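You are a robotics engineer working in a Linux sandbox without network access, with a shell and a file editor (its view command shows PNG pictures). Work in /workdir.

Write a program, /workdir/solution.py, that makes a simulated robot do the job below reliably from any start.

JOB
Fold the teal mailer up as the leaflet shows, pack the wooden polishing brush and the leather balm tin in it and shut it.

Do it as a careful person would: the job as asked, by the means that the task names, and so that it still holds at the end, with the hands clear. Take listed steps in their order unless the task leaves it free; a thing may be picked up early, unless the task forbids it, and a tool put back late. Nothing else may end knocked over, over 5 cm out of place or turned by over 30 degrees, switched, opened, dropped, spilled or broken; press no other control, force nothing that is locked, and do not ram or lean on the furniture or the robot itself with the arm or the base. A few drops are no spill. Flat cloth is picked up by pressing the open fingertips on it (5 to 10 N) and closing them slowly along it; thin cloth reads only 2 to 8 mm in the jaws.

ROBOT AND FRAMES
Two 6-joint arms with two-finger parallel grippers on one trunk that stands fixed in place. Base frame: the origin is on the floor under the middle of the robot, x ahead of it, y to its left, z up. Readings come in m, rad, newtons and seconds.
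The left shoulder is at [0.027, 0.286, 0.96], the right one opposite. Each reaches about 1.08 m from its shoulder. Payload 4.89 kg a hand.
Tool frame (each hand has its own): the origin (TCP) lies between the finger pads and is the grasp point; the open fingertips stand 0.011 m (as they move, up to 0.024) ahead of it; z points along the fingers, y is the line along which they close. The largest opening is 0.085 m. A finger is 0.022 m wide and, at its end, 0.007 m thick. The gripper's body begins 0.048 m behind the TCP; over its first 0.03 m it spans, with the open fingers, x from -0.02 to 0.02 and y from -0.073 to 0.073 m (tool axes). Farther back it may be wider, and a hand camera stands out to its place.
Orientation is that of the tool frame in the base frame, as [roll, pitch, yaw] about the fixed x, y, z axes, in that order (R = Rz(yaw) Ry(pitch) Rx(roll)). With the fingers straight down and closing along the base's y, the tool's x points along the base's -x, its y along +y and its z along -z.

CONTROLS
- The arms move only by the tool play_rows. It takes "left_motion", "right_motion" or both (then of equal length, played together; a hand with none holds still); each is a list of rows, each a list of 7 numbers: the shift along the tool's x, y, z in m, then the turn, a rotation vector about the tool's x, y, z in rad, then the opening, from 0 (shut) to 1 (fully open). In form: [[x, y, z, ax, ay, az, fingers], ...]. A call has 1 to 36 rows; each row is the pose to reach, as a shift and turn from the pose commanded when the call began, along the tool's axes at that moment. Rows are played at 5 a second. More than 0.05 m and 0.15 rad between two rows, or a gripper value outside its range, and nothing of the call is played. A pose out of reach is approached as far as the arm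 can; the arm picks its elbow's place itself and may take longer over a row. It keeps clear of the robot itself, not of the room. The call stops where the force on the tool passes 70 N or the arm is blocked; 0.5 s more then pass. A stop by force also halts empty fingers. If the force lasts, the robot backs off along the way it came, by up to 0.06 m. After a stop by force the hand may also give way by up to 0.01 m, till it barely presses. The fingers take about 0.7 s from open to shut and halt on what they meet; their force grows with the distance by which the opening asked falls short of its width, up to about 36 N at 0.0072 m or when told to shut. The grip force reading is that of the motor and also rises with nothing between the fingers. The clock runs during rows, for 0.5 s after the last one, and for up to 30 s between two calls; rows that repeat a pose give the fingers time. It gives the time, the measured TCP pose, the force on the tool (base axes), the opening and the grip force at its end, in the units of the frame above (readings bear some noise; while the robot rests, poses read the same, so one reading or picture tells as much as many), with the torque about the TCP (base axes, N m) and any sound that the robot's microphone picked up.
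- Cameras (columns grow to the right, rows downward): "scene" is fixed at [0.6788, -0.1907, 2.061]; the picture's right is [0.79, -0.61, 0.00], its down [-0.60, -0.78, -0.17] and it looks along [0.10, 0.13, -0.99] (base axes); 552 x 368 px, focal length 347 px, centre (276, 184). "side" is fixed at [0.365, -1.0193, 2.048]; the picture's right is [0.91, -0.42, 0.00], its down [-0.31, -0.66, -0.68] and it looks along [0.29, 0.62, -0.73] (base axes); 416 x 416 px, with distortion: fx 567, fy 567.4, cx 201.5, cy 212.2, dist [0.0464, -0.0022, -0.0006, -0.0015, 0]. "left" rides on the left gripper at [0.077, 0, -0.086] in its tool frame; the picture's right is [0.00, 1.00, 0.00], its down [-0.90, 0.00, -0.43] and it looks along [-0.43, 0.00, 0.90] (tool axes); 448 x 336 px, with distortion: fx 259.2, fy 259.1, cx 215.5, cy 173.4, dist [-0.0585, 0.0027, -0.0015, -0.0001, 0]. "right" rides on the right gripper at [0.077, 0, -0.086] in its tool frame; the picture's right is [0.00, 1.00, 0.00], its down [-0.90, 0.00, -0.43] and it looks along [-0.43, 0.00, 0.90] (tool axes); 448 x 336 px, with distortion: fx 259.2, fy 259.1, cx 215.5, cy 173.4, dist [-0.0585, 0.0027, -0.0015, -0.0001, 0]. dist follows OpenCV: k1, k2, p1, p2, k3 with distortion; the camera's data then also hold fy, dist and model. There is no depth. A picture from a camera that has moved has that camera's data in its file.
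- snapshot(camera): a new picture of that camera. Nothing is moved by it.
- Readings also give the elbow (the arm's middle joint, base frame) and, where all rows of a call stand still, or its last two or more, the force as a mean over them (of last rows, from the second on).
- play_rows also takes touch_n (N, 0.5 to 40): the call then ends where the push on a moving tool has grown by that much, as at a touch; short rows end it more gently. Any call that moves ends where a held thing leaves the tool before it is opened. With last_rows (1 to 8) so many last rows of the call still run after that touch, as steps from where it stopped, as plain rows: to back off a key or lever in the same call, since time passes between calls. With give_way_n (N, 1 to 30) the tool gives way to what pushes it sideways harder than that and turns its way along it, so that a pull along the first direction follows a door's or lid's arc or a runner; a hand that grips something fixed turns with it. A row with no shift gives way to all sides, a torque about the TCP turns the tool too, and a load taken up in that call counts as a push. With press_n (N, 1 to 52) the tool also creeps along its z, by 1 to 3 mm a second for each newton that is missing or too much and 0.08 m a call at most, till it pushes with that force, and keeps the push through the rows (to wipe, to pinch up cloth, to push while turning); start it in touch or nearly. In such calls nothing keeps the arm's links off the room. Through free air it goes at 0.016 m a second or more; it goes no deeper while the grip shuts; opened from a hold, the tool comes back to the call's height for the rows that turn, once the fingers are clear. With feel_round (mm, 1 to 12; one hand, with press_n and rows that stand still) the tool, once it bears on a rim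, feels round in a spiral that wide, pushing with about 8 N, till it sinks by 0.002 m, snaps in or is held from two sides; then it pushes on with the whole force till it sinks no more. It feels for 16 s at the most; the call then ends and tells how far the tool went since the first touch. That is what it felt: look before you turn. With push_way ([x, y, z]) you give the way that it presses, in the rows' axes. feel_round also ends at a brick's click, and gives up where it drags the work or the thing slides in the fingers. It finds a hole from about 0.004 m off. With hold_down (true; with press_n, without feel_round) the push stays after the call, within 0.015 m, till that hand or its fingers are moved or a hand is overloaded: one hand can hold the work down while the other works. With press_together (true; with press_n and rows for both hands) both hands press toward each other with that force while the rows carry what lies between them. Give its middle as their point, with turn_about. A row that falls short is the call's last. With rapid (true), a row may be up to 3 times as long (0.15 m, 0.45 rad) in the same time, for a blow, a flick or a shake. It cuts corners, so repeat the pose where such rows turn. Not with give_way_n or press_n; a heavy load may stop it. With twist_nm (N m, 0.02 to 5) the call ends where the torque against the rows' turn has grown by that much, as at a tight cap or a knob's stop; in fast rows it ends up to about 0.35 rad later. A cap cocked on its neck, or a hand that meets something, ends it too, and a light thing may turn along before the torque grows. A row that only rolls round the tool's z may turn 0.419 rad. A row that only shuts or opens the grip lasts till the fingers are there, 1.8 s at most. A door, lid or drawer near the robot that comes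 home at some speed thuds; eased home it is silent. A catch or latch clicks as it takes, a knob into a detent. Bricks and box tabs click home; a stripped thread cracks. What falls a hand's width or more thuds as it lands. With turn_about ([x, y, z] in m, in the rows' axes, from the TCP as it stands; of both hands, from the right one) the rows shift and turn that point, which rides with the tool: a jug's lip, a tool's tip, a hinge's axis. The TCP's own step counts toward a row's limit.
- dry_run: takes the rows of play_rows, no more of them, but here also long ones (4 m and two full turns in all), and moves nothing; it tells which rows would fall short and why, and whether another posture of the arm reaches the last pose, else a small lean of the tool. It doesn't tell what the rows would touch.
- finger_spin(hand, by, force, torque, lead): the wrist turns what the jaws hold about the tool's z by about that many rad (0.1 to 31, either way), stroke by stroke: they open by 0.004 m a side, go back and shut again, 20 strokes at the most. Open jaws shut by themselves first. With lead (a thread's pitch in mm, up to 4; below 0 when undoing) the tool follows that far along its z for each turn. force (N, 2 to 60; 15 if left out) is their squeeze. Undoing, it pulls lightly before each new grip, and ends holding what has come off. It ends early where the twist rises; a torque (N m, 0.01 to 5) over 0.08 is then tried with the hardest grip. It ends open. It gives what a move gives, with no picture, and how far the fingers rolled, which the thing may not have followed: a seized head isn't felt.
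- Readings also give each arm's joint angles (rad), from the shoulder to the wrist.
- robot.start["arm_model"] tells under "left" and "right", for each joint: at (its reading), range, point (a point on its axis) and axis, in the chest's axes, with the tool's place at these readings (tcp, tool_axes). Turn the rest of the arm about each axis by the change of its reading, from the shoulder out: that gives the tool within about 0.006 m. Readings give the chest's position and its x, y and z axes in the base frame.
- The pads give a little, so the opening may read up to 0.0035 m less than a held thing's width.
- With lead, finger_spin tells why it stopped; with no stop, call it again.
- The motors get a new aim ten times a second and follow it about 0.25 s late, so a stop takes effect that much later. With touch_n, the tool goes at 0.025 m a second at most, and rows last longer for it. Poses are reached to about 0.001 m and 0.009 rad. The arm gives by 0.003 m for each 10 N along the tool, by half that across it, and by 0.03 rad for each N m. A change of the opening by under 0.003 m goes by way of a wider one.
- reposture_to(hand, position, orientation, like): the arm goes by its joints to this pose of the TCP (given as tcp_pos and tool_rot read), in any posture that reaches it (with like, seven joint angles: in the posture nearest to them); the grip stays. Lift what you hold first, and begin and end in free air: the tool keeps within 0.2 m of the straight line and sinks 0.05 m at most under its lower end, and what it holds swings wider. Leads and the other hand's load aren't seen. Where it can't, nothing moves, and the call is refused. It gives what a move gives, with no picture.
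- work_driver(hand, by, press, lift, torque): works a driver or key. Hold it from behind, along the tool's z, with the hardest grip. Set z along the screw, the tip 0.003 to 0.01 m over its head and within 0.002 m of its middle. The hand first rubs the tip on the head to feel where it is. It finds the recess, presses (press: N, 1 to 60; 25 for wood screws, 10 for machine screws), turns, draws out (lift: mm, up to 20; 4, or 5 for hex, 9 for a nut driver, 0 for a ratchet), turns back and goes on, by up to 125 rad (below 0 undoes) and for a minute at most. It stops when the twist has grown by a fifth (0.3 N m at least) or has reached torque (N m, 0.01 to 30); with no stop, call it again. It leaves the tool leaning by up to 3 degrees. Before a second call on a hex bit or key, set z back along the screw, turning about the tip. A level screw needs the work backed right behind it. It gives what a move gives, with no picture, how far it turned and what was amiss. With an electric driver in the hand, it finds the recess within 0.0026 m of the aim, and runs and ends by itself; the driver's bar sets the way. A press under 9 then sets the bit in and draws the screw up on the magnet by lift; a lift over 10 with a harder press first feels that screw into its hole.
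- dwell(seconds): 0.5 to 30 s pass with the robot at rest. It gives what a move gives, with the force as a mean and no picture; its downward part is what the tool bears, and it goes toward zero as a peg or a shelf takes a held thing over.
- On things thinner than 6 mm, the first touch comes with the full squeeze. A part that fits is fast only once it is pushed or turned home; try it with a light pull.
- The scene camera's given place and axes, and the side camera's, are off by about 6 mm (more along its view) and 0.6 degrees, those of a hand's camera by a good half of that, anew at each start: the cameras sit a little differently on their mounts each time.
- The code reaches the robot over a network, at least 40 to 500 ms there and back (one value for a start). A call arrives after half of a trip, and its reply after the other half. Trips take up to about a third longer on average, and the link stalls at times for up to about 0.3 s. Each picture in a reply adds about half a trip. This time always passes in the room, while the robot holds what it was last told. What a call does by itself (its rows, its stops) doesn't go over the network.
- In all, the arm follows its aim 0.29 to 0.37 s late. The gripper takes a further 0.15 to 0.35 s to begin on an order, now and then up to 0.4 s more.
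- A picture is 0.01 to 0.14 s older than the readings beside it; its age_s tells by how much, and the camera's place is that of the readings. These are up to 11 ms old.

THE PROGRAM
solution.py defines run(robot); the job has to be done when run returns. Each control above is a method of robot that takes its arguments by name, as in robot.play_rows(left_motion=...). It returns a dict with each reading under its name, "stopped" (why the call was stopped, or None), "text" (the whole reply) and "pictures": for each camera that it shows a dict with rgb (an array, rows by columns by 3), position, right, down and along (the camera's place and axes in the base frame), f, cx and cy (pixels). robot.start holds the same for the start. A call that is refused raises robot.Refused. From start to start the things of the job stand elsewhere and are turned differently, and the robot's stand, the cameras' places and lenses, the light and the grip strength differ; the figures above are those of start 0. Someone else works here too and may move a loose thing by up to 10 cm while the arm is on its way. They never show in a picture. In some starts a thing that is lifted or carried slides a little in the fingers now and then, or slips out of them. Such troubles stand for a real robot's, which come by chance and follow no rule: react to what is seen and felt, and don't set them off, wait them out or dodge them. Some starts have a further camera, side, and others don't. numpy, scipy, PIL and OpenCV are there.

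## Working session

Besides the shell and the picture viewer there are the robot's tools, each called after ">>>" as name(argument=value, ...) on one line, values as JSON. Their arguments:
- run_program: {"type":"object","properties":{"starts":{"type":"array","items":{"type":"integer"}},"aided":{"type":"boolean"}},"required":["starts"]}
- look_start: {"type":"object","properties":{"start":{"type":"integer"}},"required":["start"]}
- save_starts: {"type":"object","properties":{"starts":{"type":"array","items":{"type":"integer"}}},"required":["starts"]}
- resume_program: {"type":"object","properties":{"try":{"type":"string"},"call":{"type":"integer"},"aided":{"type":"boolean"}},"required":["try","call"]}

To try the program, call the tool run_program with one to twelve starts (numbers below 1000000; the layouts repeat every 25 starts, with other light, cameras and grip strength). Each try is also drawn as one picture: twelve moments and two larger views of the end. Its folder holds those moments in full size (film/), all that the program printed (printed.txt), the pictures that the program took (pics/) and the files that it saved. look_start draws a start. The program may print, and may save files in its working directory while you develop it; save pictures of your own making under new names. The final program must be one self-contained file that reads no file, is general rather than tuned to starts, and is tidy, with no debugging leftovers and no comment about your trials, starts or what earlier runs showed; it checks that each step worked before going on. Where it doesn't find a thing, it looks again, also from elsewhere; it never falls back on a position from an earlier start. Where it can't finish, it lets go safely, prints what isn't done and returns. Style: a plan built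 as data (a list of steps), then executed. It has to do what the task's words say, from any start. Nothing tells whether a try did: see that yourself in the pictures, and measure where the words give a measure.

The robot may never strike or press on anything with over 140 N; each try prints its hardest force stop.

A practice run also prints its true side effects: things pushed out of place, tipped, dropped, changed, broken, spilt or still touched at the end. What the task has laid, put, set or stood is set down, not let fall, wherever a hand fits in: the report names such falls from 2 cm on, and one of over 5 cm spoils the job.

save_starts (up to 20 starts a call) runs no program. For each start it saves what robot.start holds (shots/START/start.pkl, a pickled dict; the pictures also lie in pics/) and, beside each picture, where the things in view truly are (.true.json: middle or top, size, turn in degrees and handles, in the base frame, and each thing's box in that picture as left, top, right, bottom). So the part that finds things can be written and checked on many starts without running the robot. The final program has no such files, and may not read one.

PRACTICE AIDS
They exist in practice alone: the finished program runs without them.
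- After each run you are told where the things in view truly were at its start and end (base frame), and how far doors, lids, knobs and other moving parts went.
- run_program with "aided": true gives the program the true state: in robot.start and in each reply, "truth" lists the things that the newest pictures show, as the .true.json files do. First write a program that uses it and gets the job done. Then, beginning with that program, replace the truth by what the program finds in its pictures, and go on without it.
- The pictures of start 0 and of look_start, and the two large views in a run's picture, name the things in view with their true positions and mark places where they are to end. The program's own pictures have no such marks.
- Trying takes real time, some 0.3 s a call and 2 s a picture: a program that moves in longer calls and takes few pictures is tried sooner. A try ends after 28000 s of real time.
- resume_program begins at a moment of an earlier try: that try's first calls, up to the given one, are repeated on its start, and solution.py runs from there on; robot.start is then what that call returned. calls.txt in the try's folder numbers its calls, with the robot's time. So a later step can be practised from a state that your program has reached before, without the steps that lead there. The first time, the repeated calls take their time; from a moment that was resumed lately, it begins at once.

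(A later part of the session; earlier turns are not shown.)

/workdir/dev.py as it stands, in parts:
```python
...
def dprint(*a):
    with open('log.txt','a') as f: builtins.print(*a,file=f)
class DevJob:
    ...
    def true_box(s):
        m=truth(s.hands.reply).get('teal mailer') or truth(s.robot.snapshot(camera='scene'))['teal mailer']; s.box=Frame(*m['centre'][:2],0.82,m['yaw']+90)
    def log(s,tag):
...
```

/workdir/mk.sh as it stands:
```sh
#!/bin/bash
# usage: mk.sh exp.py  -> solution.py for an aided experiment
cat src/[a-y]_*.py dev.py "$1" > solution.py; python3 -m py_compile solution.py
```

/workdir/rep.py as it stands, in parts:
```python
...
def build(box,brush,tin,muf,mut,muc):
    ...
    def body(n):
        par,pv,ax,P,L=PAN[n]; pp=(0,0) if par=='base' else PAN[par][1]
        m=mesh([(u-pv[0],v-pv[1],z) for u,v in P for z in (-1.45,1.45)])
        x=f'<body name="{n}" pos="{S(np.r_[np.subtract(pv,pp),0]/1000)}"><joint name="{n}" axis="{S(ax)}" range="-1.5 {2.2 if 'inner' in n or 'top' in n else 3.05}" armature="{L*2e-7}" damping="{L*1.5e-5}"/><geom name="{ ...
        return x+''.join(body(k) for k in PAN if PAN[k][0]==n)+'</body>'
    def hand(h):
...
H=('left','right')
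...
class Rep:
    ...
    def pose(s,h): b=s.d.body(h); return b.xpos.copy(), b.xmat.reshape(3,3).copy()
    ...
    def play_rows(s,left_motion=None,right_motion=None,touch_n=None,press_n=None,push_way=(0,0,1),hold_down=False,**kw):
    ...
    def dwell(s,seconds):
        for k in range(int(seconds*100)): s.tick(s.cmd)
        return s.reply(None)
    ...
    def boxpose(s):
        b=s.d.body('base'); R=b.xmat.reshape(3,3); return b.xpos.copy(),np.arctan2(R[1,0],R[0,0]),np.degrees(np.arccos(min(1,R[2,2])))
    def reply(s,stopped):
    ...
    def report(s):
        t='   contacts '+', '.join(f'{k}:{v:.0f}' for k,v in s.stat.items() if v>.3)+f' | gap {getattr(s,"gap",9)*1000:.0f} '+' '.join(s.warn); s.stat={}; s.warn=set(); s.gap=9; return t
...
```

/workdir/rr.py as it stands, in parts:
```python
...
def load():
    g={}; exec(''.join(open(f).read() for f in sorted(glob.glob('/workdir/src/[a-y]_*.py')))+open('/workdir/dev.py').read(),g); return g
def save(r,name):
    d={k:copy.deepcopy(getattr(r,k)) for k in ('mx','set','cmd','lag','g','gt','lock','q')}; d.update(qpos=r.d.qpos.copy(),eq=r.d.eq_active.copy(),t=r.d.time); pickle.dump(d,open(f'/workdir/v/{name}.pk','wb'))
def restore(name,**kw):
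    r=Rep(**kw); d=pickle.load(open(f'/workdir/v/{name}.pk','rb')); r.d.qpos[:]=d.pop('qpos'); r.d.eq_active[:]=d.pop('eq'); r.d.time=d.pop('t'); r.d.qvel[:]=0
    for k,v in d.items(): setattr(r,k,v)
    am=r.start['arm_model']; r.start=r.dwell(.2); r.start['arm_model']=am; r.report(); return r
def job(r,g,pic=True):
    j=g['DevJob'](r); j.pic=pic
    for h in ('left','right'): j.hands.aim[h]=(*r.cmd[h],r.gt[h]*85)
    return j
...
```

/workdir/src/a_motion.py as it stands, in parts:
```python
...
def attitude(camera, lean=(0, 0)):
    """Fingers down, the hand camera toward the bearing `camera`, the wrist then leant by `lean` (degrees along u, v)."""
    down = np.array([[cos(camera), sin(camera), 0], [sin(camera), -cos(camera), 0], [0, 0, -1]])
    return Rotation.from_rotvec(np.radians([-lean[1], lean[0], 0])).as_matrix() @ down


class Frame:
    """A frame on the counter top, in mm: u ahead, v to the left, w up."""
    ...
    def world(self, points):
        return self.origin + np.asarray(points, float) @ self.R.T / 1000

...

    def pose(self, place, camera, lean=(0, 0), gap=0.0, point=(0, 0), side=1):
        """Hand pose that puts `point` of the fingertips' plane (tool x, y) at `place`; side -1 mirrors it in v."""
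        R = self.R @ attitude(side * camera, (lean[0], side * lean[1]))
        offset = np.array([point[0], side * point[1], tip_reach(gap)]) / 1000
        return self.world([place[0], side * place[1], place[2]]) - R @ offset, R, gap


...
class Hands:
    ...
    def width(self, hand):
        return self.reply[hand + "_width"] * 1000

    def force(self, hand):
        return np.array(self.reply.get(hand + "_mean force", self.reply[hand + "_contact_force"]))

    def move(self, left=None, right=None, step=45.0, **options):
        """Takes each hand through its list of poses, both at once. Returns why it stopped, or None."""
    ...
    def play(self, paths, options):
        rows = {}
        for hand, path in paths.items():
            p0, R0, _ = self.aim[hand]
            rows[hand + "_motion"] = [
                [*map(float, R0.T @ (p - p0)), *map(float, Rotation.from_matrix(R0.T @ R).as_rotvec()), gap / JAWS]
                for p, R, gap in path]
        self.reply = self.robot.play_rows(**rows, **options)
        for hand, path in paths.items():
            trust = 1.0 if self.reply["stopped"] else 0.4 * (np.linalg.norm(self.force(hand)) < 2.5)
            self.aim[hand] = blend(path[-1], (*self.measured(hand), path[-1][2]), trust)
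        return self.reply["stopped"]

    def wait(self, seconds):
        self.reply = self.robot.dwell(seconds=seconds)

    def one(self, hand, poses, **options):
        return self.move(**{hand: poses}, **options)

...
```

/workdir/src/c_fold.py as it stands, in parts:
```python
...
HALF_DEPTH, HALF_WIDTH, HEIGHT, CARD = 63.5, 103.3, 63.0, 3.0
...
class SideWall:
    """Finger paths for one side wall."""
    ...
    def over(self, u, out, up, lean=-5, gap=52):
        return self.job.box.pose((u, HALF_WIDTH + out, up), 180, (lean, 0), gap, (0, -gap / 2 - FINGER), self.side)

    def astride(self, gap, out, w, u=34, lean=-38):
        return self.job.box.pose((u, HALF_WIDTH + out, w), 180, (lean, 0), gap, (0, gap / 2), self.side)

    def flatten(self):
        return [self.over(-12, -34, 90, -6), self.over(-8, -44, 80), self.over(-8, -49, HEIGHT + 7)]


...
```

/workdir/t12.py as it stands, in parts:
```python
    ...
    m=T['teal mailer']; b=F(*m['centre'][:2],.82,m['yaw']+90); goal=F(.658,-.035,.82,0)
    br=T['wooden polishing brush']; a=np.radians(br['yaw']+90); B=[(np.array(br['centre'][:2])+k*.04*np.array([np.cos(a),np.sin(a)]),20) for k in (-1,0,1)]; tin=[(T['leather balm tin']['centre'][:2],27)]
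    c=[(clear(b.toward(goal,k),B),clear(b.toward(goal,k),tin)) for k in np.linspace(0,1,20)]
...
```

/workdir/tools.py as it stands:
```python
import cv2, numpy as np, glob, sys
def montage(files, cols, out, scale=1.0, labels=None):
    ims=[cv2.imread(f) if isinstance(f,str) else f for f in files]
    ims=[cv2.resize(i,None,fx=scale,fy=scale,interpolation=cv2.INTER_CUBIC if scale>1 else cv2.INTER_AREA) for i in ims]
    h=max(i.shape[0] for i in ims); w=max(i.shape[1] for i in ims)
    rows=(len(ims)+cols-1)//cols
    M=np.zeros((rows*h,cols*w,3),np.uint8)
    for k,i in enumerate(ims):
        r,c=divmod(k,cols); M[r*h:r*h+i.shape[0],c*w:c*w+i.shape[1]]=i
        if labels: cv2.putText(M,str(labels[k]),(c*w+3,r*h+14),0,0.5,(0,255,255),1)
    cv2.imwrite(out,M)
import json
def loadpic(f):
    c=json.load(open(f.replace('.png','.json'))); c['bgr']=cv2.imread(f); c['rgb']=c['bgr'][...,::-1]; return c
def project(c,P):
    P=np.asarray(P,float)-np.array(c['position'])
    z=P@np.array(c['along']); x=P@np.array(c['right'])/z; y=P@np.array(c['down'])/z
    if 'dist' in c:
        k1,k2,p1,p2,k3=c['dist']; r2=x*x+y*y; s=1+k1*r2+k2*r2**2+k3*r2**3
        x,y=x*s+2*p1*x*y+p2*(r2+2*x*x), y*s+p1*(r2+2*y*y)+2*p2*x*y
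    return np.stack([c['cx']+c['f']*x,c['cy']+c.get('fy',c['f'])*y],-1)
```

```bash
cd /workdir && for s in 1 2 5 12 16 20 23; do echo "-- $s"; sed -n '/== crease_side/,/== second_side/p' runs/030_start$s/log.txt | grep -E "^(down|pinch|shut|pressed)" | sed -E 's/ (lfe|rfe|lbe|rbe|lw|F|B)=[0-9]*//g; s/ t=[0-9]*//; s/, /,/g; s/heard: //' | cut -c1-150; done
```

```text
-- 1
down ([2,0,1],0,0) lo=89 lt=74 li=60 L [-2,-1,2] R [0,-1,9] l[0,0,2] r[0,0,3] w 52 42 
pinch ([2,-1,4],0,1) lo=90 lt=71 li=104 L [1,-3,0] R [-1,-1,8] r[0,0,3] w 15 42 
shut ([2,0,1],0,0) lo=90 lt=70 li=111 L [-1,0,13] R [-1,0,7] l[-1,1,7] r[0,0,3] w 9 42 
pressed ([2,0,1],0,0) lo=90 lt=95 li=86 L [1,-2,36] R [0,0,7] l[-1,0,17] r[0,0,3] w 22 41  click,click
down ([9,3,1],0,0) lo=90 ro=90 lt=93 rt=98 li=86 ri=34 L [0,-1,29] R [-2,0,2] l[3,0,15] w 0 52 
pinch ([8,3,1],0,0) lo=90 ro=89 lt=93 rt=72 li=86 ri=101 L [1,-1,30] R [1,5,-2] l[2,0,15] r[1,2,-3] w 0 15 
shut ([8,2,1],0,0) lo=90 ro=90 lt=93 rt=71 li=86 ri=109 L [2,-2,29] R [0,2,18] l[2,0,15] r[0,2,8] w 0 9 
pressed ([8,2,1],0,0) lo=90 ro=90 lt=93 rt=95 li=86 ri=85 L [3,-3,28] R [1,2,36] l[2,0,15] r[-1,3,15] w 0 23  click,click
-- 2
down ([2,1,1],-1,0) lo=88 lt=98 li=33 L [-1,0,1] R [0,-1,7] r[1,0,3] w 52 39 
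pinch ([3,1,3],-1,1) lo=89 lt=77 li=93 L [0,-3,0] R [0,0,7] r[1,0,2] w 18 39 
shut ([3,1,1],-1,0) lo=90 lt=80 li=100 L [-3,2,16] R [0,0,6] l[1,1,8] r[0,0,3] w 10 39  click,click
pressed ([3,1,1],-1,0) lo=90 lt=94 li=86 L [-2,1,34] R [1,0,6] l[-1,0,15] r[0,0,3] w 22 39 
shut ([3,1,1],-1,0) lo=90 lt=94 li=86 L [1,0,11] R [-1,-1,6] l[-1,1,5] r[0,0,3] w 10 39 
pressed ([3,1,1],0,0) lo=90 lt=94 li=86 L [-1,1,47] R [1,0,5] l[-1,0,21] r[0,0,2] w 22 39 
shut ([3,1,1],0,0) lo=90 lt=95 li=86 L [-1,2,13] R [-1,-1,6] l[-1,1,4] r[0,0,2] w 10 39 
pressed ([3,1,1],-1,0) lo=90 lt=94 li=86 L [-5,3,49] R [1,0,5] l[-1,0,23] r[0,0,2] w 22 39 
down ([8,1,1],1,0) lo=90 ro=90 lt=92 rt=94 li=87 ri=39 L [0,-2,30] R [-1,1,2] l[3,0,14] w 0 52 
pinch ([7,1,1],1,0) lo=90 ro=90 lt=92 rt=69 li=87 ri=109 L [-1,0,4] R [0,0,0] l[3,0,15] w 0 15 
shut ([8,1,2],1,0) lo=90 ro=90 lt=92 rt=70 li=87 ri=110 L [0,0,3] R [1,2,13] l[3,0,15] r[0,1,7] w 0 10 
pressed ([8,1,1],1,0) lo=90 ro=90 lt=92 rt=94 li=87 ri=85 L [0,0,2] R [0,-1,37] l[3,0,15] r[0,2,17] w 0 22  click,click
-- 5
down ([3,0,1],-1,0) lo=89 lt=73 li=61 L [0,0,2] R [0,0,7] r[1,-1,4] w 53 42 
pinch ([2,0,1],0,0) lo=90 lt=67 li=104 L [0,1,1] R [0,-1,5] r[1,-1,6] w 16 41 
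shut ([2,0,1],0,0) lo=90 lt=70 li=110 L [0,-1,16] R [0,-1,4] l[-1,0,7] r[1,-1,6] w 10 41 
pressed ([2,0,1],0,0) lo=90 lt=95 li=85 L [1,-2,36] R [0,-1,4] l[-1,0,16] r[1,-1,6] w 22 41  click,click
down ([2,-1,1],2,0) lo=90 ro=90 lt=91 rt=92 li=88 ri=38 L [3,0,30] R [-1,0,3] l[2,0,15] r[0,1,2] w 0 52 
pinch ([2,-1,1],2,0) lo=90 ro=90 lt=91 rt=73 li=88 ri=100 L [3,0,30] R [-2,-1,-6] l[2,0,15] w 0 15 
shut ([2,-1,1],2,0) lo=90 ro=90 lt=91 rt=71 li=88 ri=109 L [3,0,29] R [-1,-2,11] l[2,0,15] r[1,0,7] w 0 10 
pressed ([2,-1,1],2,0) lo=90 ro=90 lt=91 rt=92 li=88 ri=87 L [4,0,28] R [-4,-3,36] l[2,0,15] r[1,1,18] w 0 21  click,click
-- 12
down ([1,0,1],0,0) lo=89 lt=76 li=58 L [0,-1,2] R [-1,-2,8] r[-1,0,4] w 53 40 
pinch ([1,0,4],0,1) lo=89 lt=74 li=97 L [0,-3,0] R [-1,0,7] r[-1,0,4] w 16 40 
shut ([1,1,1],0,0) lo=90 lt=69 li=110 L [-1,0,15] R [0,0,7] l[0,0,8] r[-1,0,3] w 11 40 
pressed ([1,1,1],0,0) lo=90 lt=94 li=86 L [-1,1,37] R [0,0,6] l[-1,0,16] r[-1,0,3] w 22 40  click,click
down ([4,-1,1],2,0) lo=90 ro=90 lt=93 rt=97 li=87 ri=34 L [3,-1,29] R [-1,1,2] l[3,-1,14] w 0 53 
pinch ([3,-1,1],2,0) lo=90 ro=89 lt=93 rt=76 li=87 ri=94 L [0,-1,30] R [0,2,-6] l[3,-1,14] r[1,1,-2] w 0 17 
shut ([3,-1,1],2,0) lo=90 ro=90 lt=93 rt=69 li=87 ri=109 L [1,-1,30] R [-1,4,14] l[3,-1,14] r[2,0,7] w 0 11 
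pressed ([3,-1,1],2,0) lo=90 ro=90 lt=93 rt=70 li=87 ri=109 L [2,-1,29] R [-3,-2,39] l[3,-1,14] r[1,0,19] w 0 22 
shut ([3,-1,1],2,0) lo=90 ro=90 lt=93 rt=71 li=87 ri=109 L [1,-1,30] R [-2,-1,13] l[3,-1,14] r[1,0,7] w 0 10 
pressed ([3,-1,1],2,0) lo=90 ro=90 lt=92 rt=94 li=87 ri=86 L [2,-1,29] R [-2,-2,43] l[3,-1,14] r[1,0,21] w 0 22  click,click
-- 16
down ([2,0,1],-1,0) lo=89 lt=74 li=60 L [-1,-1,2] R [0,0,9] r[0,0,3] w 53 40 
pinch ([1,0,4],0,2) lo=89 ro=2 lt=73 li=99 L [0,-2,0] R [1,0,2] r[0,0,5] w 16 40 
shut ([2,0,1],-1,0) lo=90 lt=70 li=110 L [0,3,19] R [0,0,3] l[1,0,7] r[-1,0,5] w 10 40 
pressed ([2,0,1],-1,0) lo=90 lt=94 li=86 L [0,3,34] R [0,0,3] l[0,-1,15] r[-1,-1,5] w 22 40  click,click
down ([5,0,1],3,0) lo=90 ro=90 lt=92 rt=98 li=88 ri=34 L [3,-3,29] R [-2,1,1] l[3,-2,14] w 0 53 
pinch ([4,0,1],2,0) lo=90 ro=90 lt=92 rt=77 li=88 ri=93 L [1,-3,31] R [3,4,0] l[2,-2,14] r[0,2,-2] w 0 18 
shut ([4,0,1],2,0) lo=90 ro=90 lt=92 rt=83 li=88 ri=98 L [2,-2,29] R [-2,0,22] l[2,-1,14] r[-2,1,6] w 0 10  click,click
pressed ([4,0,1],2,0) lo=90 ro=90 lt=92 rt=94 li=88 ri=86 L [3,-2,29] R [-5,-2,33] l[2,-1,14] r[-3,1,13] w 0 23 
shut ([4,0,1],2,0) lo=90 ro=90 lt=92 rt=94 li=88 ri=86 L [2,-2,29] R [-5,1,14] l[2,-1,14] r[-2,1,5] w 0 10 
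pressed ([4,0,1],2,0) lo=90 ro=90 lt=92 rt=94 li=88 ri=86 L [4,-2,27] R [-9,-2,48] l[2,-1,14] r[-2,1,20] w 0 22 
shut ([4,0,1],2,0) lo=90 ro=90 lt=92 rt=94 li=88 ri=86 L [2,-1,28] R [-4,4,14] l[2,-1,14] r[-2,1,4] w 0 10 
pressed ([4,0,1],2,0) lo=90 ro=90 lt=92 rt=95 li=88 ri=86 L [4,-2,26] R [-6,3,52] l[2,-1,14] r[-2,0,22] w 0 22 
-- 20
down ([6,0,1],-3,0) lo=89 lt=75 li=59 L [0,0,1] R [-1,-1,9] r[0,1,3] w 53 39 
pinch ([6,1,4],-2,1) lo=90 lt=70 li=104 L [0,1,0] R [1,-1,3] r[0,1,4] w 13 39 
shut ([5,1,1],-2,0) lo=90 lt=70 li=110 L [2,-1,15] R [1,0,3] l[-1,0,7] r[0,1,4] w 10 39 
pressed ([5,1,1],-2,0) lo=90 lt=94 li=86 L [-1,2,36] R [0,0,3] l[-1,-1,16] r[0,1,4] w 22 39  click,click
down ([3,0,1],1,0) lo=90 ro=90 lt=92 rt=98 li=87 ri=34 L [2,-2,28] R [-2,1,3] l[2,-2,13] w 0 53 
pinch ([3,0,1],1,0) lo=90 ro=89 lt=92 rt=78 li=87 ri=92 L [1,0,29] R [-3,0,-4] l[2,-2,13] r[0,1,-3] w 0 18 
shut ([3,0,1],1,0) lo=90 ro=90 lt=92 rt=70 li=87 ri=108 L [2,-1,28] R [-2,-3,16] l[2,-1,13] r[0,1,8] w 0 12 
pressed ([3,0,1],1,0) lo=90 ro=90 lt=92 rt=70 li=87 ri=109 L [3,-1,27] R [0,-4,38] l[2,-1,13] r[-1,1,18] w 0 22 
shut ([3,0,1],1,0) lo=90 ro=90 lt=92 rt=69 li=87 ri=110 L [1,-1,28] R [-1,-4,15] l[2,-1,13] r[0,1,7] w 0 11 
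pressed ([3,0,1],1,0) lo=90 ro=90 lt=92 rt=94 li=87 ri=86 L [3,-1,27] R [-2,-2,42] l[2,-1,13] r[0,2,20] w 0 22  click,click
-- 23
down ([4,1,1],-2,0) lo=88 lt=98 li=33 rw=-2 L [0,0,1] R [0,-1,6] r[1,-1,4] w 52 40 
pinch ([3,-2,1],-1,0) lo=90 lt=79 li=100 L [0,0,1] R [0,0,4] r[1,-1,4] w 15 40 
shut ([4,-1,1],0,0) lo=90 lt=86 li=95 L [0,-3,10] R [0,0,4] l[0,-1,5] r[1,-1,4] w 10 40  click,click
pressed ([4,-1,1],0,0) lo=90 lt=95 li=86 L [-4,0,37] R [1,-1,4] l[0,-1,18] r[1,-1,4] w 22 40 
shut ([5,-1,1],0,0) lo=90 lt=95 li=86 L [-4,-2,12] R [0,-1,5] l[2,0,5] r[1,-1,4] w 9 40 
pressed ([5,0,1],0,0) lo=90 lt=95 li=86 L [0,1,45] R [0,0,4] l[0,0,21] r[1,-1,4] w 22 40 
shut ([5,0,2],0,0) lo=90 lt=95 li=86 L [-2,0,14] R [-1,-1,5] l[1,0,4] r[1,-1,4] w 10 40 
pressed ([5,0,1],0,0) lo=90 lt=95 li=86 L [-1,0,48] R [1,0,4] l[0,0,22] r[1,-1,4] w 22 40 
down ([6,0,1],2,0) lo=90 ro=90 lt=93 rt=94 li=86 ri=38 L [2,0,27] R [-1,2,2] l[2,-1,13] w 0 52 
pinch ([6,0,1],2,0) lo=90 ro=89 lt=93 rt=75 li=86 ri=96 L [2,-1,28] R [-3,5,-2] l[2,-1,13] r[0,1,-3] w 0 17 
shut ([6,0,1],2,0) lo=90 ro=90 lt=93 rt=71 li=86 ri=109 L [3,-1,27] R [-2,3,15] l[2,-1,13] r[0,0,7] w 0 10 
pressed ([6,0,1],2,0) lo=90 ro=90 lt=93 rt=95 li=86 ri=85 L [4,-1,26] R [-1,1,36] l[2,-1,13] r[0,0,16] w 0 22  click,click
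```

```bash
cd /workdir && sed -n '/== first_side/,/== push_back/p' runs/030_start2/log.txt | sed -E 's/ (lfe|rfe|lbe|rbe|lw|F|B)=[0-9]*//g' | cut -c1-170; grep -n "" runs/030_start8/calls.txt | sed -n '88,106p'; grep -h -E "item|brush|tin " runs/030_start*/log.txt | grep -E "^  " | awk '{printf "%s | ", $0} NR%10==0{print ""}' | sed 's/wooden polishing //g; s/leather balm //g; s/  */ /g' | cut -c1-400;  grep -h -i -E "reach|left the tool|blocked" runs/030_start{1,2,5,12,16,20,23}/log.txt | cut -c1-30,130-300 | head
```

```text
== first_side t=219 ([7, -2, 1], 2, 0) lo=90 lt=93 li=86 L [0, 0, 0] R [0, 0, 0] w 85 84 
held t=224 ([3, 1, 1], -1, 0) lo=90 lt=93 li=86 L [-5, 1, 30] R [0, 0, 0] l[1, 0, 15] w 0 0 
flat t=228 ([8, 1, 1], 1, 0) lo=90 ro=90 lt=92 rt=70 li=87 ri=12 L [0, -1, 31] R [-1, -2, 2] l[3, 0, 14] w 0 53 
down t=231 ([8, 1, 1], 1, 0) lo=90 ro=90 lt=92 rt=94 li=87 ri=39 L [0, -2, 30] R [-1, 1, 2] l[3, 0, 14] w 0 52 
pinch t=235 ([7, 1, 1], 1, 0) lo=90 ro=90 lt=92 rt=69 li=87 ri=109 L [-1, 0, 4] R [0, 0, 0] l[3, 0, 15] w 0 15 
shut t=237 ([8, 1, 2], 1, 0) lo=90 ro=90 lt=92 rt=70 li=87 ri=110 L [0, 0, 3] R [1, 2, 13] l[3, 0, 15] r[0, 1, 7] w 0 10 
pressed t=239 ([8, 1, 1], 1, 0) lo=90 ro=90 lt=92 rt=94 li=87 ri=85 L [0, 0, 2] R [0, -1, 37] l[3, 0, 15] r[0, 2, 17] w 0 22  heard: click, click
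rel t=241 ([8, 1, 1], 1, 0) lo=90 ro=90 lt=92 rt=94 li=87 ri=85 L [0, 1, 3] R [0, 0, 1] l[3, 0, 15] w 0 36 
== second_side t=245 ([8, 1, 1], 1, 0) lo=90 ro=90 lt=92 rt=94 ri=85 L [0, 0, -1] R [0, 0, -1] l[0, 1, 4] w 85 85 
== push_back t=254 ([2, 1, 1], 0, 0) lo=90 ro=90 lt=92 rt=94 li=87 ri=85 L [0, 0, 0] R [-1, 0, 0] l[0, 1, 3] w 85 85 
88:88 174.1 s play_rows
89:89 174.3 s snapshot
90:90 174.6 s snapshot
91:91 175.1 s snapshot
92:92 177.6 s play_rows
93:93 183.3 s play_rows
94:94 184.7 s play_rows
95:95 186.8 s play_rows
96:96 189.7 s play_rows
97:97 192.8 s play_rows
98:98 195.0 s play_rows
99:99 197.9 s play_rows
100:100 199.3 s play_rows
101:101 202.3 s play_rows
102:102 204.0 s play_rows
103:103 206.9 s play_rows
104:104 208.6 s play_rows
105:105 211.1 s play_rows
106:106 213.3 s play_rows
 brush [ 165. -314. 14.] -17.0 0 | brush [ 165. -314. 14.] -17.0 0 | brush [ 165. -314. 14.] -17.0 0 | tin [132. 361. 12.] -6.0 0 | tin [132. 361. 12.] -6.0 0 | tin [132. 361. 12.] -6.0 0 | brush [ 63. -259. 14.] -8.0 0 | brush [ 63. -259. 14.] -8.0 0 | brush [ 63. -259. 14.] -8.0 0 | tin [128. 318. 12.] 11.0 0 | 
 tin [128. 318. 12.] 11.0 0 | tin [128. 318. 12.] 11.0 0 | brush [ 69. -299. 14.] -13.0 0 | brush [ 69. -299. 14.] -13.0 0 | brush [ 69. -299. 14.] -13.0 0 | tin [109. 324. 12.] -3.0 0 | tin [109. 324. 12.] -3.0 0 | tin [109. 324. 12.] -3.0 0 | brush [ 164. -300. 14.] 21.0 0 | brush [ 164. -300. 14.] 21.0 0 | 
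 brush [ 164. -300. 14.] 21.0 0 | tin [109. 310. 12.] 22.0 0 | tin [109. 310. 12.] 22.0 0 | tin [109. 310. 12.] 22.0 0 | brush [ 131. -303. 14.] 23.0 0 | brush [ 131. -303. 14.] 23.0 0 | brush [ 131. -303. 14.] 23.0 0 | tin [ 94. 336. 12.] -27.0 0 | tin [ 94. 336. 12.] -27.0 0 | tin [ 94. 336. 12.] -27.0 0 | 
 brush [ 162. -334. 14.] -7.0 0 | brush [ 162. -334. 14.] -7.0 0 | brush [ 162. -334. 14.] -7.0 0 | tin [ 93. 340. 12.] 8.0 0 | tin [ 93. 340. 12.] 8.0 0 | tin [ 93. 340. 12.] 8.0 0 | brush [ 141. -324. 14.] -28.0 0 | brush [ 141. -324. 14.] -28.0 0 | brush [ 141. -324. 14.] -28.0 0 | tin [127. 362. 12.] -29.0 0 | 
 tin [127. 362. 12.] -29.0 0 | tin [127. 362. 12.] -29.0 0 | brush [ 167. -334. 14.] 20.0 0 | brush [ 167. -334. 14.] 20.0 0 | brush [ 167. -334. 14.] 20.0 0 | tin [101. 321. 12.] 4.0 0 | tin [101. 321. 12.] 4.0 0 | tin [101. 321. 12.] 4.0 0 | 
```

```bash
cd /workdir && ls runs/030_start2 | head -50 | tr '\n' ' '; python3 -c "
from tools import *; import pickle
ims=[];lab=[]
for k in (3,6,9,11,12,13,17,21,24):
    d=pickle.load(open(f'runs/030_start2/look{k:02d}.pkl','rb')); ims.append(d['pictures']['left' if k%2 else 'right']['rgb'][...,::-1].copy()); lab.append(str(k)+d['tag'])
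montage(ims,3,'v/a.png',labels=lab)"
```

```text
calls.txt film film.png log.txt look01.pkl look02.pkl look03.pkl look04.pkl look05.pkl look06.pkl look07.pkl look08.pkl look09.pkl look10.pkl look11.pkl look12.pkl look13.pkl look14.pkl look15.pkl look16.pkl look17.pkl look18.pkl look19.pkl look20.pkl look21.pkl look22.pkl look23.pkl look24.pkl pics printed.txt solution.py 
```

View /workdir/v/a.png

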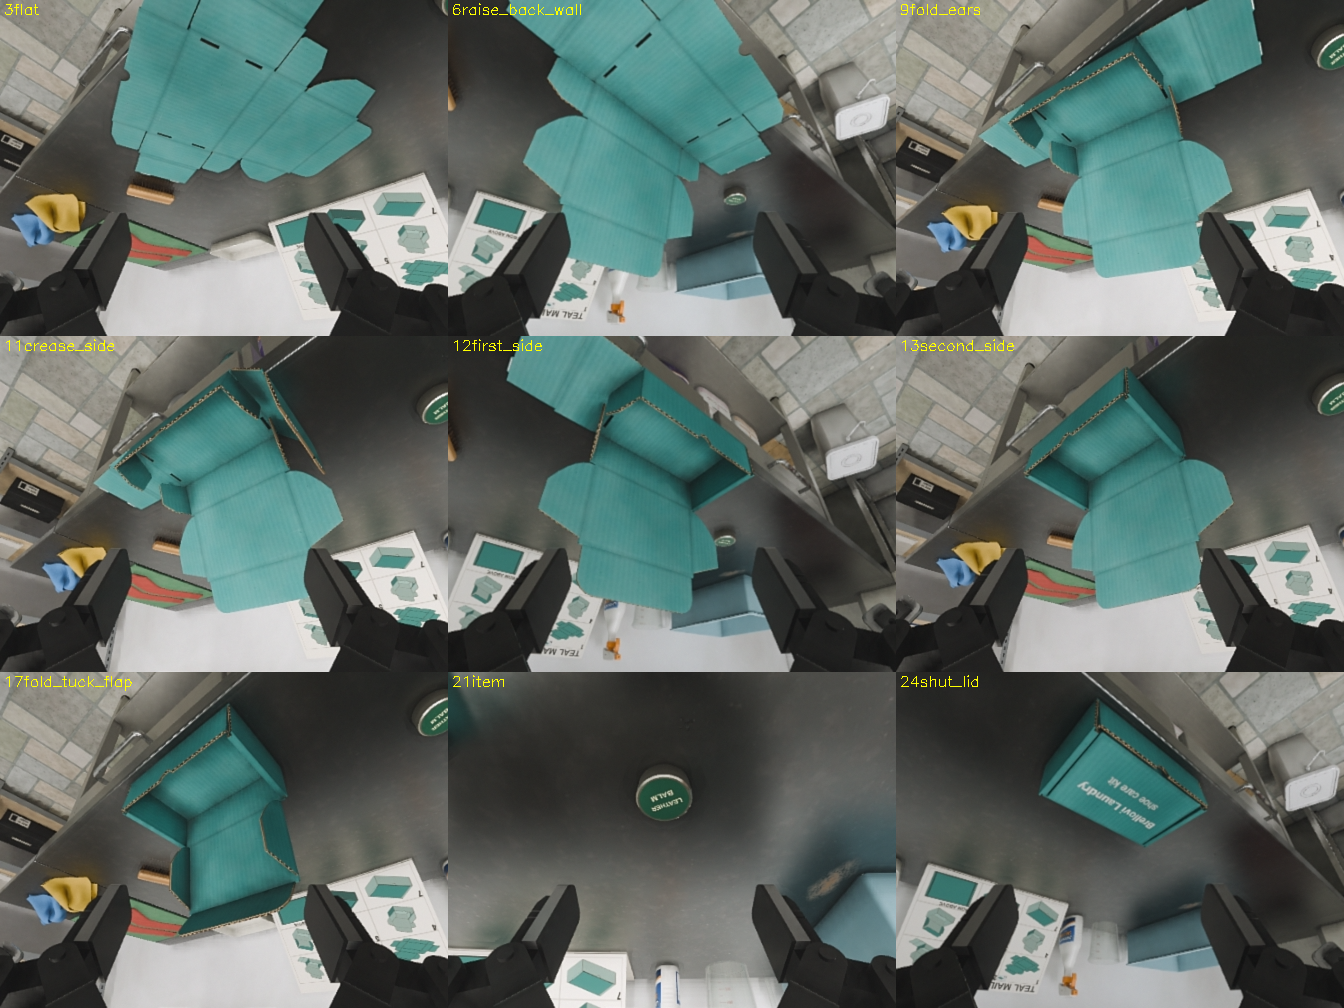

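```bash
cd /workdir && python3 - <<'E'
s=open('src/a_motion.py').read()
s=s.replace('''        self.reply = self.robot.play_rows(**rows, **options)
''','''        self.reply = self.robot.play_rows(**rows, **options)
        if self.reply["stopped"]: dprint('   STOP', self.reply["stopped"][:150], self.force('left').round(), self.force('right').round())
''')
open('src/a_motion.py','w').write(s)
E
cat > e6.py <<'E'
def run(robot):
    j=DevJob(robot); H=j.hands; hand='left'
    import pickle
    j.box=Frame(*(j.box.world((-3,-1,0))),j.box.yaw+2)
    wall=SideWall(j,hand); j.log('start')
    H.aim['right']=(H.aim['right'][0]-[0,0,.004],H.aim['right'][1],H.aim['right'][2]-3)
    H.one(hand, [wall.astride(g, 2, w) for g, w in ((48, 28), (44, 22), (38, 20), (32, 21), (27, 23), (23, 25), (19, 27), (15, 29))]); j.log('pinch')
    H.one(hand,[wall.astride(15,2,29)[:2]+(0,)]*3); j.log('hard')
    H.wait(2); j.log('waited')
    for k in range(3):
        if H.width(hand)<14: break
        H.one(hand,[wall.astride(32,2,25),wall.astride(32,2,20)]); j.log('open')
        H.one(hand,[wall.astride(27,2,21),wall.astride(22,2,23)[:2]+(0,),wall.astride(19,2,25)[:2]+(0,),wall.astride(16,2,28)[:2]+(0,),wall.astride(13,2,31)[:2]+(0,)]); j.log('again')
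    print(open('log.txt').read())
E
./mk.sh e6.py
```

```text
(no output)
```

>>> resume_program(try="030_start8", call=96, aided=true)

```text
start 8: the program ran to its end; ended at 190 s after 3 calls; force stops 1, the hardest at 70 N; side effects: care box left back ear is still touched; picture: runs/031_start8/film.png
truly, at the start (base frame, m): teal mailer middle [0.751, 0.015, 0.821], turned -126.0 degrees; wooden polishing brush middle [0.845, -0.383, 0.834], turned -69.0 degrees; teal mailer inside top [0.754, 0.013, 0.823], turned -126.0 degrees; leather balm tin middle [0.767, 0.271, 0.832], turned -85.0 degrees; teal mailer right inner wall middle [0.63, -0.15, 0.821], turned to 0.0 degrees (shut 90.0, open 0.0); teal mailer right wall top middle [0.651, -0.122, 0.821], turned to 0.0 degrees (shut 90.0, open 0.0); teal mailer front wall middle [0.673, 0.071, 0.821], turned to 0.0 degrees (shut 90.0, open 0.0); teal mailer left front ear middle [0.75, 0.175, 0.821], turned to -0.0 degrees (shut 90.0, open 0.0); teal mailer right outer wall middle [0.671, -0.094, 0.821], turned to 0.0 degrees (shut 90.0, open 0.0); teal mailer right front ear middle [0.599, -0.033, 0.821], turned to -0.0 degrees (shut 90.0, open 0.0); teal mailer right back ear middle [0.751, -0.144, 0.821], turned to 0.0 degrees (shut 90.0, open 0.0); teal mailer left outer wall middle [0.83, 0.125, 0.821], turned to 0.0 degrees (shut 90.0, open 0.0)
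truly, at the end (base frame, m): teal mailer middle [0.634, -0.046, 0.821], turned -93.0 degrees; wooden polishing brush middle [0.845, -0.383, 0.834], turned -69.0 degrees; teal mailer inside top [0.638, -0.046, 0.823], turned -93.0 degrees; leather balm tin middle [0.767, 0.271, 0.832], turned -85.0 degrees; teal mailer left back ear middle [0.686, 0.051, 0.86], turned to 90.8 degrees (shut 90.0, open 0.0); teal mailer left outer wall middle [0.64, 0.079, 0.844], turned to 46.2 degrees (shut 90.0, open 0.0); teal mailer left wall top middle [0.642, 0.103, 0.87], turned to 1.0 degrees (shut 90.0, open 0.0); teal mailer left front ear middle [0.595, 0.06, 0.858], turned to 81.0 degrees (shut 90.0, open 0.0); teal mailer right front ear middle [0.585, -0.149, 0.858], turned to 78.5 degrees (shut 90.0, open 0.0); teal mailer right back ear middle [0.677, -0.154, 0.859], turned to 78.1 degrees (shut 90.0, open 0.0); teal mailer left inner wall middle [0.643, 0.126, 0.895], turned to 1.0 degrees (shut 90.0, open 0.0); teal mailer right outer wall middle [0.628, -0.181, 0.822], turned to 0.1 degrees (shut 90.0, open 0.0); teal mailer right wall top middle [0.626, -0.216, 0.822], turned to -0.0 degrees (shut 90.0, open 0.0); teal mailer right lid wing middle [0.735, -0.166, 0.941], turned to 0.0 degrees (shut 90.0, open 0.0); teal mailer left lid wing middle [0.743, 0.064, 0.942], turned to 7.5 degrees (shut 90.0, open 0.0); teal mailer back wall middle [0.709, -0.05, 0.851], turned to 70.5 degrees (shut 90.0, open 0.0)
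truly, parts that move: teal mailer right inner wall turns from 90 (shut) to 0 (open) degrees: 0 at the start, 0 to 0 on the way, -0 at the end; teal mailer right wall top turns from 90 (shut) to 0 (open) degrees: 0 at the start, 0 to 0 on the way, -0 at the end; teal mailer front wall turns from 90 (shut) to 0 (open) degrees: 0 at the start, -4.6 to 135.6 on the way, 74.3 at the end; teal mailer left front ear turns from 90 (shut) to 0 (open) degrees: -0 at the start, -2.4 to 154.2 on the way, 81 at the end; teal mailer right outer wall turns from 90 (shut) to 0 (open) degrees: 0 at the start, 0 to 0.4 on the way, 0.1 at the end; teal mailer right front ear turns from 90 (shut) to 0 (open) degrees: -0 at the start, -2.4 to 153.9 on the way, 78.5 at the end; teal mailer right back ear turns from 90 (shut) to 0 (open) degrees: 0 at the start, -0.7 to 152.6 on the way, 78.1 at the end; teal mailer left outer wall turns from 90 (shut) to 0 (open) degrees: 0 at the start, 0 to 92.9 on the way, 46.2 at the end
start t=183 ([3, 1, 1], -2, 0) lfe=83 rfe=78 lbe=77 rbe=78 lo=46 lw=8 L [0, 0, 0] R [0, -1, 0] w 52 41 
pinch t=186 ([2, 0, 1], -1, 0) B=71 lfe=81 rfe=78 lbe=86 rbe=78 lo=46 lw=8 L [0, 0, 0] R [0, 1, 0] r[0, 0, 4] w 16 41 
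hard t=188 ([3, -2, 2], -1, 0) B=70 lfe=81 rfe=78 lbe=91 rbe=78 lo=46 lw=8 L [0, 0, 0] R [0, 0, 0] r[0, 0, 4] w 3 41 
waited t=190 ([3, -2, 1], -1, 0) B=70 lfe=81 rfe=78 lbe=91 rbe=78 lo=46 lw=8 L [0, 0, 0] R [0, 0, 0] r[0, 0, 4] w 3 41
```

```bash
cd /workdir; paste runs/031_start8/calls.txt runs/030_start8/calls.txt | awk 'NR<=97{d=$2-p; e=$6-q; p=$2; q=$6; if (d-e>0.6||e-d>0.6) print $1,$2,$4,d,e}'; ls runs/031_start8/film; head -c 600 runs/031_start8/printed.txt
```

```text
34 61.6 play_rows 3.1 4
47 90.6 play_rows 1.7 2.6
48 92.5 play_rows 1.9 3
54 101.9 play_rows 3.6 4.6
65 124.6 play_rows 4.6 3.7
70 137.0 play_rows 2.2 3.1
74 141.4 play_rows 3.7 2.8
77 148.9 play_rows 3 2.1
84 159.2 play_rows 3.2 5.1
93 176.3 play_rows 4.5 5.7
00_0s.png
01_15s.png
02_38s.png
03_51s.png
04_64s.png
05_86s.png
06_98s.png
07_119s.png
08_133s.png
09_149s.png
10_178s.png
11_190s.png
start t=183 ([3, 1, 1], -2, 0) lfe=83 rfe=78 lbe=77 rbe=78 lo=46 lw=8 L [0, 0, 0] R [0, -1, 0] w 52 41 
pinch t=186 ([2, 0, 1], -1, 0) B=71 lfe=81 rfe=78 lbe=86 rbe=78 lo=46 lw=8 L [0, 0, 0] R [0, 1, 0] r[0, 0, 4] w 16 41 
hard t=188 ([3, -2, 2], -1, 0) B=70 lfe=81 rfe=78 lbe=91 rbe=78 lo=46 lw=8 L [0, 0, 0] R [0, 0, 0] r[0, 0, 4] w 3 41 
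waited t=190 ([3, -2, 1], -1, 0) B=70 lfe=81 rfe=78 lbe=91 rbe=78 lo=46 lw=8 L [0, 0, 0] R [0, 0, 0] r[0, 0, 4] w 3 41 
```

```bash
cd /workdir && python3 - <<'E'
s=open('rep.py').read()
s=s.replace('''        return x+''.join(body(k)''','''        if 'inner' in n and TABS: x+=''.join(f'<geom name="{n} tab{k}" class="card" type="box" size=".011 .0016 .0012" pos="{k*.033} {np.sign(pv[1])*.062} 0" friction="{TABS}" priority="1"/>' for k in (1,-1))
        return x+''.join(body(k)''').replace("TZ=0.82\n","TZ=0.82\nTABS=0\n")
open('rep.py','w').write(s)
s=open('src/a_motion.py').read()
s=s.replace('''    def pose(self, place, camera, lean=(0, 0), gap=0.0, point=(0, 0), side=1):
        """Hand pose that puts `point` of the fingertips' plane (tool x, y) at `place`; side -1 mirrors it in v."""
        R = self.R @ attitude(side * camera, (lean[0], side * lean[1]))
''','''    def pose(self, place, camera, lean=(0, 0), gap=0.0, point=(0, 0), side=1, roll=0.0):
        """Hand pose that puts `point` of the fingertips' plane (tool x, y) at `place`; side -1 mirrors it in v."""
        rolled = Rotation.from_euler("x", -side * roll, degrees=True).as_matrix()
        R = self.R @ rolled @ attitude(side * camera, (lean[0], side * lean[1]))
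''')
open('src/a_motion.py','w').write(s)
s=open('src/c_fold.py').read()
s=s.replace('''    def astride(self, gap, out, w, u=34, lean=-38):
        return self.job.box.pose((u, HALF_WIDTH + out, w), 180, (lean, 0), gap, (0, gap / 2), self.side)''','''    def astride(self, gap, out, w, u=34, lean=-38, roll=0.0):
        return self.job.box.pose((u, HALF_WIDTH + out, w), 180, (lean, 0), gap, (0, gap / 2), self.side, roll)''')
open('src/c_fold.py','w').write(s)
E
cat > t13.py <<'E'
import rep,sys
from rr import *
from multiprocessing import Pool
def prep():
    g=load(); r=rep.Rep(box=(.624,-.035,0),muf=.75,mut=.4)
    for n,(q,mx) in {'front wall':(75,136),'back wall':(73,136),'ear':(79,152)}.items():
        for i,k in enumerate(r.names):
            if n in k: r.d.qpos[r.qa[i]]=np.radians(q); r.mx[i]=np.radians(mx); r.set[i]=np.radians(q)
    r.start=r.dwell(.5); j=job(r,g,False); H=j.hands; j.log=lambda t:0
    H.move(**{h:[j.box.pose((-110,120,280),140,(-23,19),85,side=s)] for h,s in (('left',1),('right',-1))})
    g['crease_side'](j,'left'); j.true_box(); w=g['SideWall'](j,'left')
    g['hold_by_ears'](j,'right',[w.over(-8,60,170),w.over(-8,55,92)])
    H.one('left',[w.over(-8,25,93),w.over(-8,0,95),w.over(-8,-20,95)]+w.flatten()); save(r,'S')
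def one(a):
    muf,tab,mode=a; rep.TABS=tab
    g=load(); g['dprint']=lambda *a:0; r=restore('S',muf=muf,mut=.4); j=job(r,g,False); H=j.hands; w=g['SideWall'](j,'left'); out=[]
    def st():
        q={n:np.degrees(r.d.qpos[a]) for n,a in zip(r.names,r.qa)}; out.append(f"lo{q['left outer wall']:.0f} lt{q['left wall top']:.0f} li{q['left inner wall']:.0f} w{H.width('left'):.0f} tilt{r.boxpose()[2]:.1f} F{H.force('left').round()}")
    H.one('left',[w.astride(52,9,56,4,-14),w.astride(52,9,45,18,-26),w.astride(52,6,35,34,-38)]); st()
    Z=lambda p:(p[0],p[1],0)
    if mode=='old':
        H.one('left',[w.astride(g_,2,h) for g_,h in ((48,28),(44,22),(38,20),(32,21),(27,23),(23,25),(19,27),(15,29))]); st()
        H.one('left',[Z(w.astride(15,2,29))]*3); st()
    else:
        H.one('left',[w.astride(g_,2,h,roll=k) for g_,h,k in ((48,28,0),(44,22,-1),(38,20,-2),(32,20,-2),(27,21,-2))]); st()
        H.one('left',[Z(w.astride(g_,2,h,roll=k)) for g_,h,k in ((24,21,-1),(22,22,1),(20,22,3),(18,23,5),(16,23,7),(14,24,9),(12,24,9))]); st()
    return f'{a} '+' | '.join(out)
if __name__=='__main__':
    if len(sys.argv)>1: prep()
    for l in Pool(2).map(one,[(m,t,k) for m,t in ((.8,.4),(1.1,.6),(1.3,1.)) for k in ('old','roll')]): print(l)
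E
python3 t13.py p
```

```text
(0.8, 0.4, 'old') lo88 lt72 li63 w52 tilt0.0 F[-1. -1.  2.] | lo89 lt76 li97 w15 tilt1.4 F[-1. -3. -1.] | lo90 lt64 li116 w8 tilt1.0 F[-2.  0. -3.]
(0.8, 0.4, 'roll') lo88 lt72 li63 w52 tilt0.0 F[-1. -1.  2.] | lo91 lt84 li79 w27 tilt0.0 F[0. 2. 6.] | lo89 lt70 li110 w12 tilt0.1 F[ 0. -2. -4.]
(1.1, 0.6, 'old') lo88 lt70 li67 w52 tilt0.0 F[-1. -1.  2.] | lo90 lt72 li106 w15 tilt0.6 F[-1. -3. -0.] | lo91 lt62 li118 w9 tilt0.8 F[-6.  1.  1.]
(1.1, 0.6, 'roll') lo88 lt70 li67 w52 tilt0.0 F[-1. -1.  2.] | lo91 lt80 li86 w27 tilt0.1 F[ 2.  5. 12.] | lo89 lt67 li113 w12 tilt0.0 F[-1. -3.  0.]
(1.3, 1.0, 'old') lo88 lt71 li68 w52 tilt0.0 F[-2. -0.  2.] | lo90 lt71 li109 w16 tilt0.3 F[-2. -2. -0.] | lo91 lt65 li115 w10 tilt0.7 F[-7.  0.  2.]
(1.3, 1.0, 'roll') lo88 lt71 li68 w52 tilt0.0 F[-2. -0.  2.] | lo91 lt79 li88 w27 tilt0.0 F[ 3.  5. 16.] | lo90 lt67 li113 w12 tilt0.0 F[-1. -2.  3.]
```

```bash
cd /workdir && python3 - <<'E'
s=open('t13.py').read()
s=s.replace("out=[]\n","out=[]; r.L[r.names.index('left inner wall')]*=1.6; r.m.jnt_range[r.j[r.names.index('left wall top')],1]=np.radians(98)\n",1)
s=s.replace("((48,28,0),(44,22,-1),(38,20,-2),(32,20,-2),(27,21,-2))","((48,28,0),(44,22,0),(38,20,0),(32,21,0),(27,23,0))").replace("((24,21,-1),(22,22,1),(20,22,3),(18,23,5),(16,23,7),(14,24,9),(12,24,9))","((24,25,2),(22,26,4),(20,27,6),(18,28,8),(16,29,10),(14,29,10),(12,29,5),(11,29,0))")
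open('t13.py','w').write(s)
E
python3 t13.py
```

```text
(0.8, 0.4, 'old') lo89 lt98 li36 w52 tilt0.0 F[-1. -1.  2.] | lo89 lt86 li83 w18 tilt1.3 F[-2. -2.  2.] | lo90 lt73 li108 w8 tilt0.9 F[-3.  2. -2.]
(0.8, 0.4, 'roll') lo89 lt98 li36 w52 tilt0.0 F[-1. -1.  2.] | lo91 lt100 li60 w28 tilt0.0 F[-0. -1.  4.] | lo90 lt73 li107 w8 tilt0.9 F[-4.  1. -1.]
(1.1, 0.6, 'old') lo90 lt99 li37 w52 tilt0.0 F[-2. -1.  3.] | lo91 lt83 li85 w18 tilt0.6 F[-4. -3.  4.] | lo91 lt72 li108 w10 tilt0.5 F[-6.  3.  3.]
(1.1, 0.6, 'roll') lo90 lt99 li37 w52 tilt0.0 F[-2. -1.  3.] | lo91 lt99 li62 w28 tilt0.0 F[ 0. -1. 11.] | lo91 lt72 li108 w10 tilt0.5 F[-7.  0.  2.]
(1.3, 1.0, 'old') lo90 lt99 li37 w52 tilt0.0 F[-2. -1.  3.] | lo91 lt92 li72 w21 tilt0.3 F[-6. -3.  5.] | lo91 lt84 li84 w18 tilt0.2 F[-4.  3.  6.]
(1.3, 1.0, 'roll') lo90 lt99 li37 w52 tilt0.0 F[-2. -1.  3.] | lo91 lt99 li61 w28 tilt0.0 F[ 1. -1. 15.] | lo91 lt80 li89 w17 tilt0.3 F[-5.  0.  4.]
```

```bash
cd /workdir && cat > t14.py <<'E'
import rep,sys
from rr import *
from multiprocessing import Pool
def one(a):
    muf,tab,mode=a; rep.TABS=tab
    g=load(); g['dprint']=lambda *a:0; r=restore('S',muf=muf,mut=.4); j=job(r,g,False); H=j.hands; w=g['SideWall'](j,'left'); out=[]
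    r.L[r.names.index('left inner wall')]*=1.6; r.m.jnt_range[r.j[r.names.index('left wall top')],1]=np.radians(98)
    def st():
        q={n:np.degrees(r.d.qpos[a]) for n,a in zip(r.names,r.qa)}; out.append(f"lo{q['left outer wall']:.0f} lt{q['left wall top']:.0f} li{q['left inner wall']:.0f} w{H.width('left'):.0f} tilt{r.boxpose()[2]:.1f} F{H.force('left').round()}"+r.report()[11:].replace('left ','').replace(' wall','').split('right')[0].split('|')[0])
    H.one('left',[w.astride(52,9,56,4,-14),w.astride(52,9,45,18,-26),w.astride(52,6,35,34,-38)]); r.report()
    Z=lambda p:(p[0],p[1],0)
    H.one('left',[w.astride(g_,2,h) for g_,h in ((48,28),(44,22),(38,20),(32,21),(27,23),(23,25),(19,27),(15,29))]); st()
    if mode=='roll':
        for k in (5,10,15,20): H.one('left',[Z(w.astride(18,2,29,roll=k))]*2); st()
    if mode=='rise':
        for k in (33,37,41): H.one('left',[Z(w.astride(18,2,k))]*2); st()
    if mode=='neg':
        for k in (-5,-10,5): H.one('left',[Z(w.astride(18,2,29,roll=k))]*2); st()
    if mode=='cycle':
        for k in range(3):
            H.one('left',[w.astride(27,2,25),w.astride(27,2,19)]);  H.one('left',[w.astride(g_,2,h) for g_,h in ((23,21),(19,24),(15,27))]+[Z(w.astride(15,2,30))]*2); st()
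    if mode=='pitch':
        for k in (-30,-42,-30): H.one('left',[Z(w.astride(18,2,29,lean=k))]*2); st()
    return f'{a}\n  '+'\n  '.join(out)
if __name__=='__main__':
    for l in Pool(2).map(one,[(1.3,1.,k) for k in ('roll','rise','neg','cycle','pitch')]): print(l)
E
python3 t14.py
```

```text
(1.3, 1.0, 'roll')
  lo91 lt92 li72 w21 tilt0.3 F[-6. -3.  5.] 
  lo90 lt89 li77 w18 tilt0.0 F[-2.  3.  4.] 
  lo89 lt88 li80 w18 tilt0.0 F[-2.  1.  4.] 
  lo89 lt85 li84 w18 tilt0.0 F[-2.  1.  3.] 
  lo89 lt84 li85 w20 tilt0.0 F[-1.  0.  1.] 
(1.3, 1.0, 'rise')
  lo91 lt92 li72 w21 tilt0.3 F[-6. -3.  5.] 
  lo91 lt86 li81 w18 tilt1.3 F[-4.  3.  6.] 
  lo91 lt81 li88 w16 tilt2.0 F[-5.  0.  4.] 
  lo90 lt79 li92 w15 tilt2.8 F[-5.  3.  2.] 
(1.3, 1.0, 'neg')
  lo91 lt92 li72 w21 tilt0.3 F[-6. -3.  5.] 
  lo91 lt85 li81 w21 tilt0.3 F[-5.  8.  8.] 
  lo91 lt80 li89 w22 tilt0.1 F[-5.  8.  9.] 
  lo89 lt73 li107 w10 tilt0.0 F[-4.  0.  2.] 
(1.3, 1.0, 'cycle')
  lo91 lt92 li72 w21 tilt0.3 F[-6. -3.  5.] 
  lo91 lt82 li87 w17 tilt1.4 F[-4.  0.  5.] 
  lo90 lt76 li97 w14 tilt1.8 F[-5.  4.  2.] 
  lo90 lt74 li103 w12 tilt2.3 F[-5.  4.  1.] 
(1.3, 1.0, 'pitch')
  lo91 lt92 li72 w21 tilt0.3 F[-6. -3.  5.] 
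  lo91 lt87 li78 w19 tilt0.9 F[-4.  0.  5.] 
  lo91 lt72 li109 w10 tilt0.2 F[-4.  6.  7.] 
  lo91 lt72 li108 w10 tilt0.7 F[-5.  4.  3.] 
```

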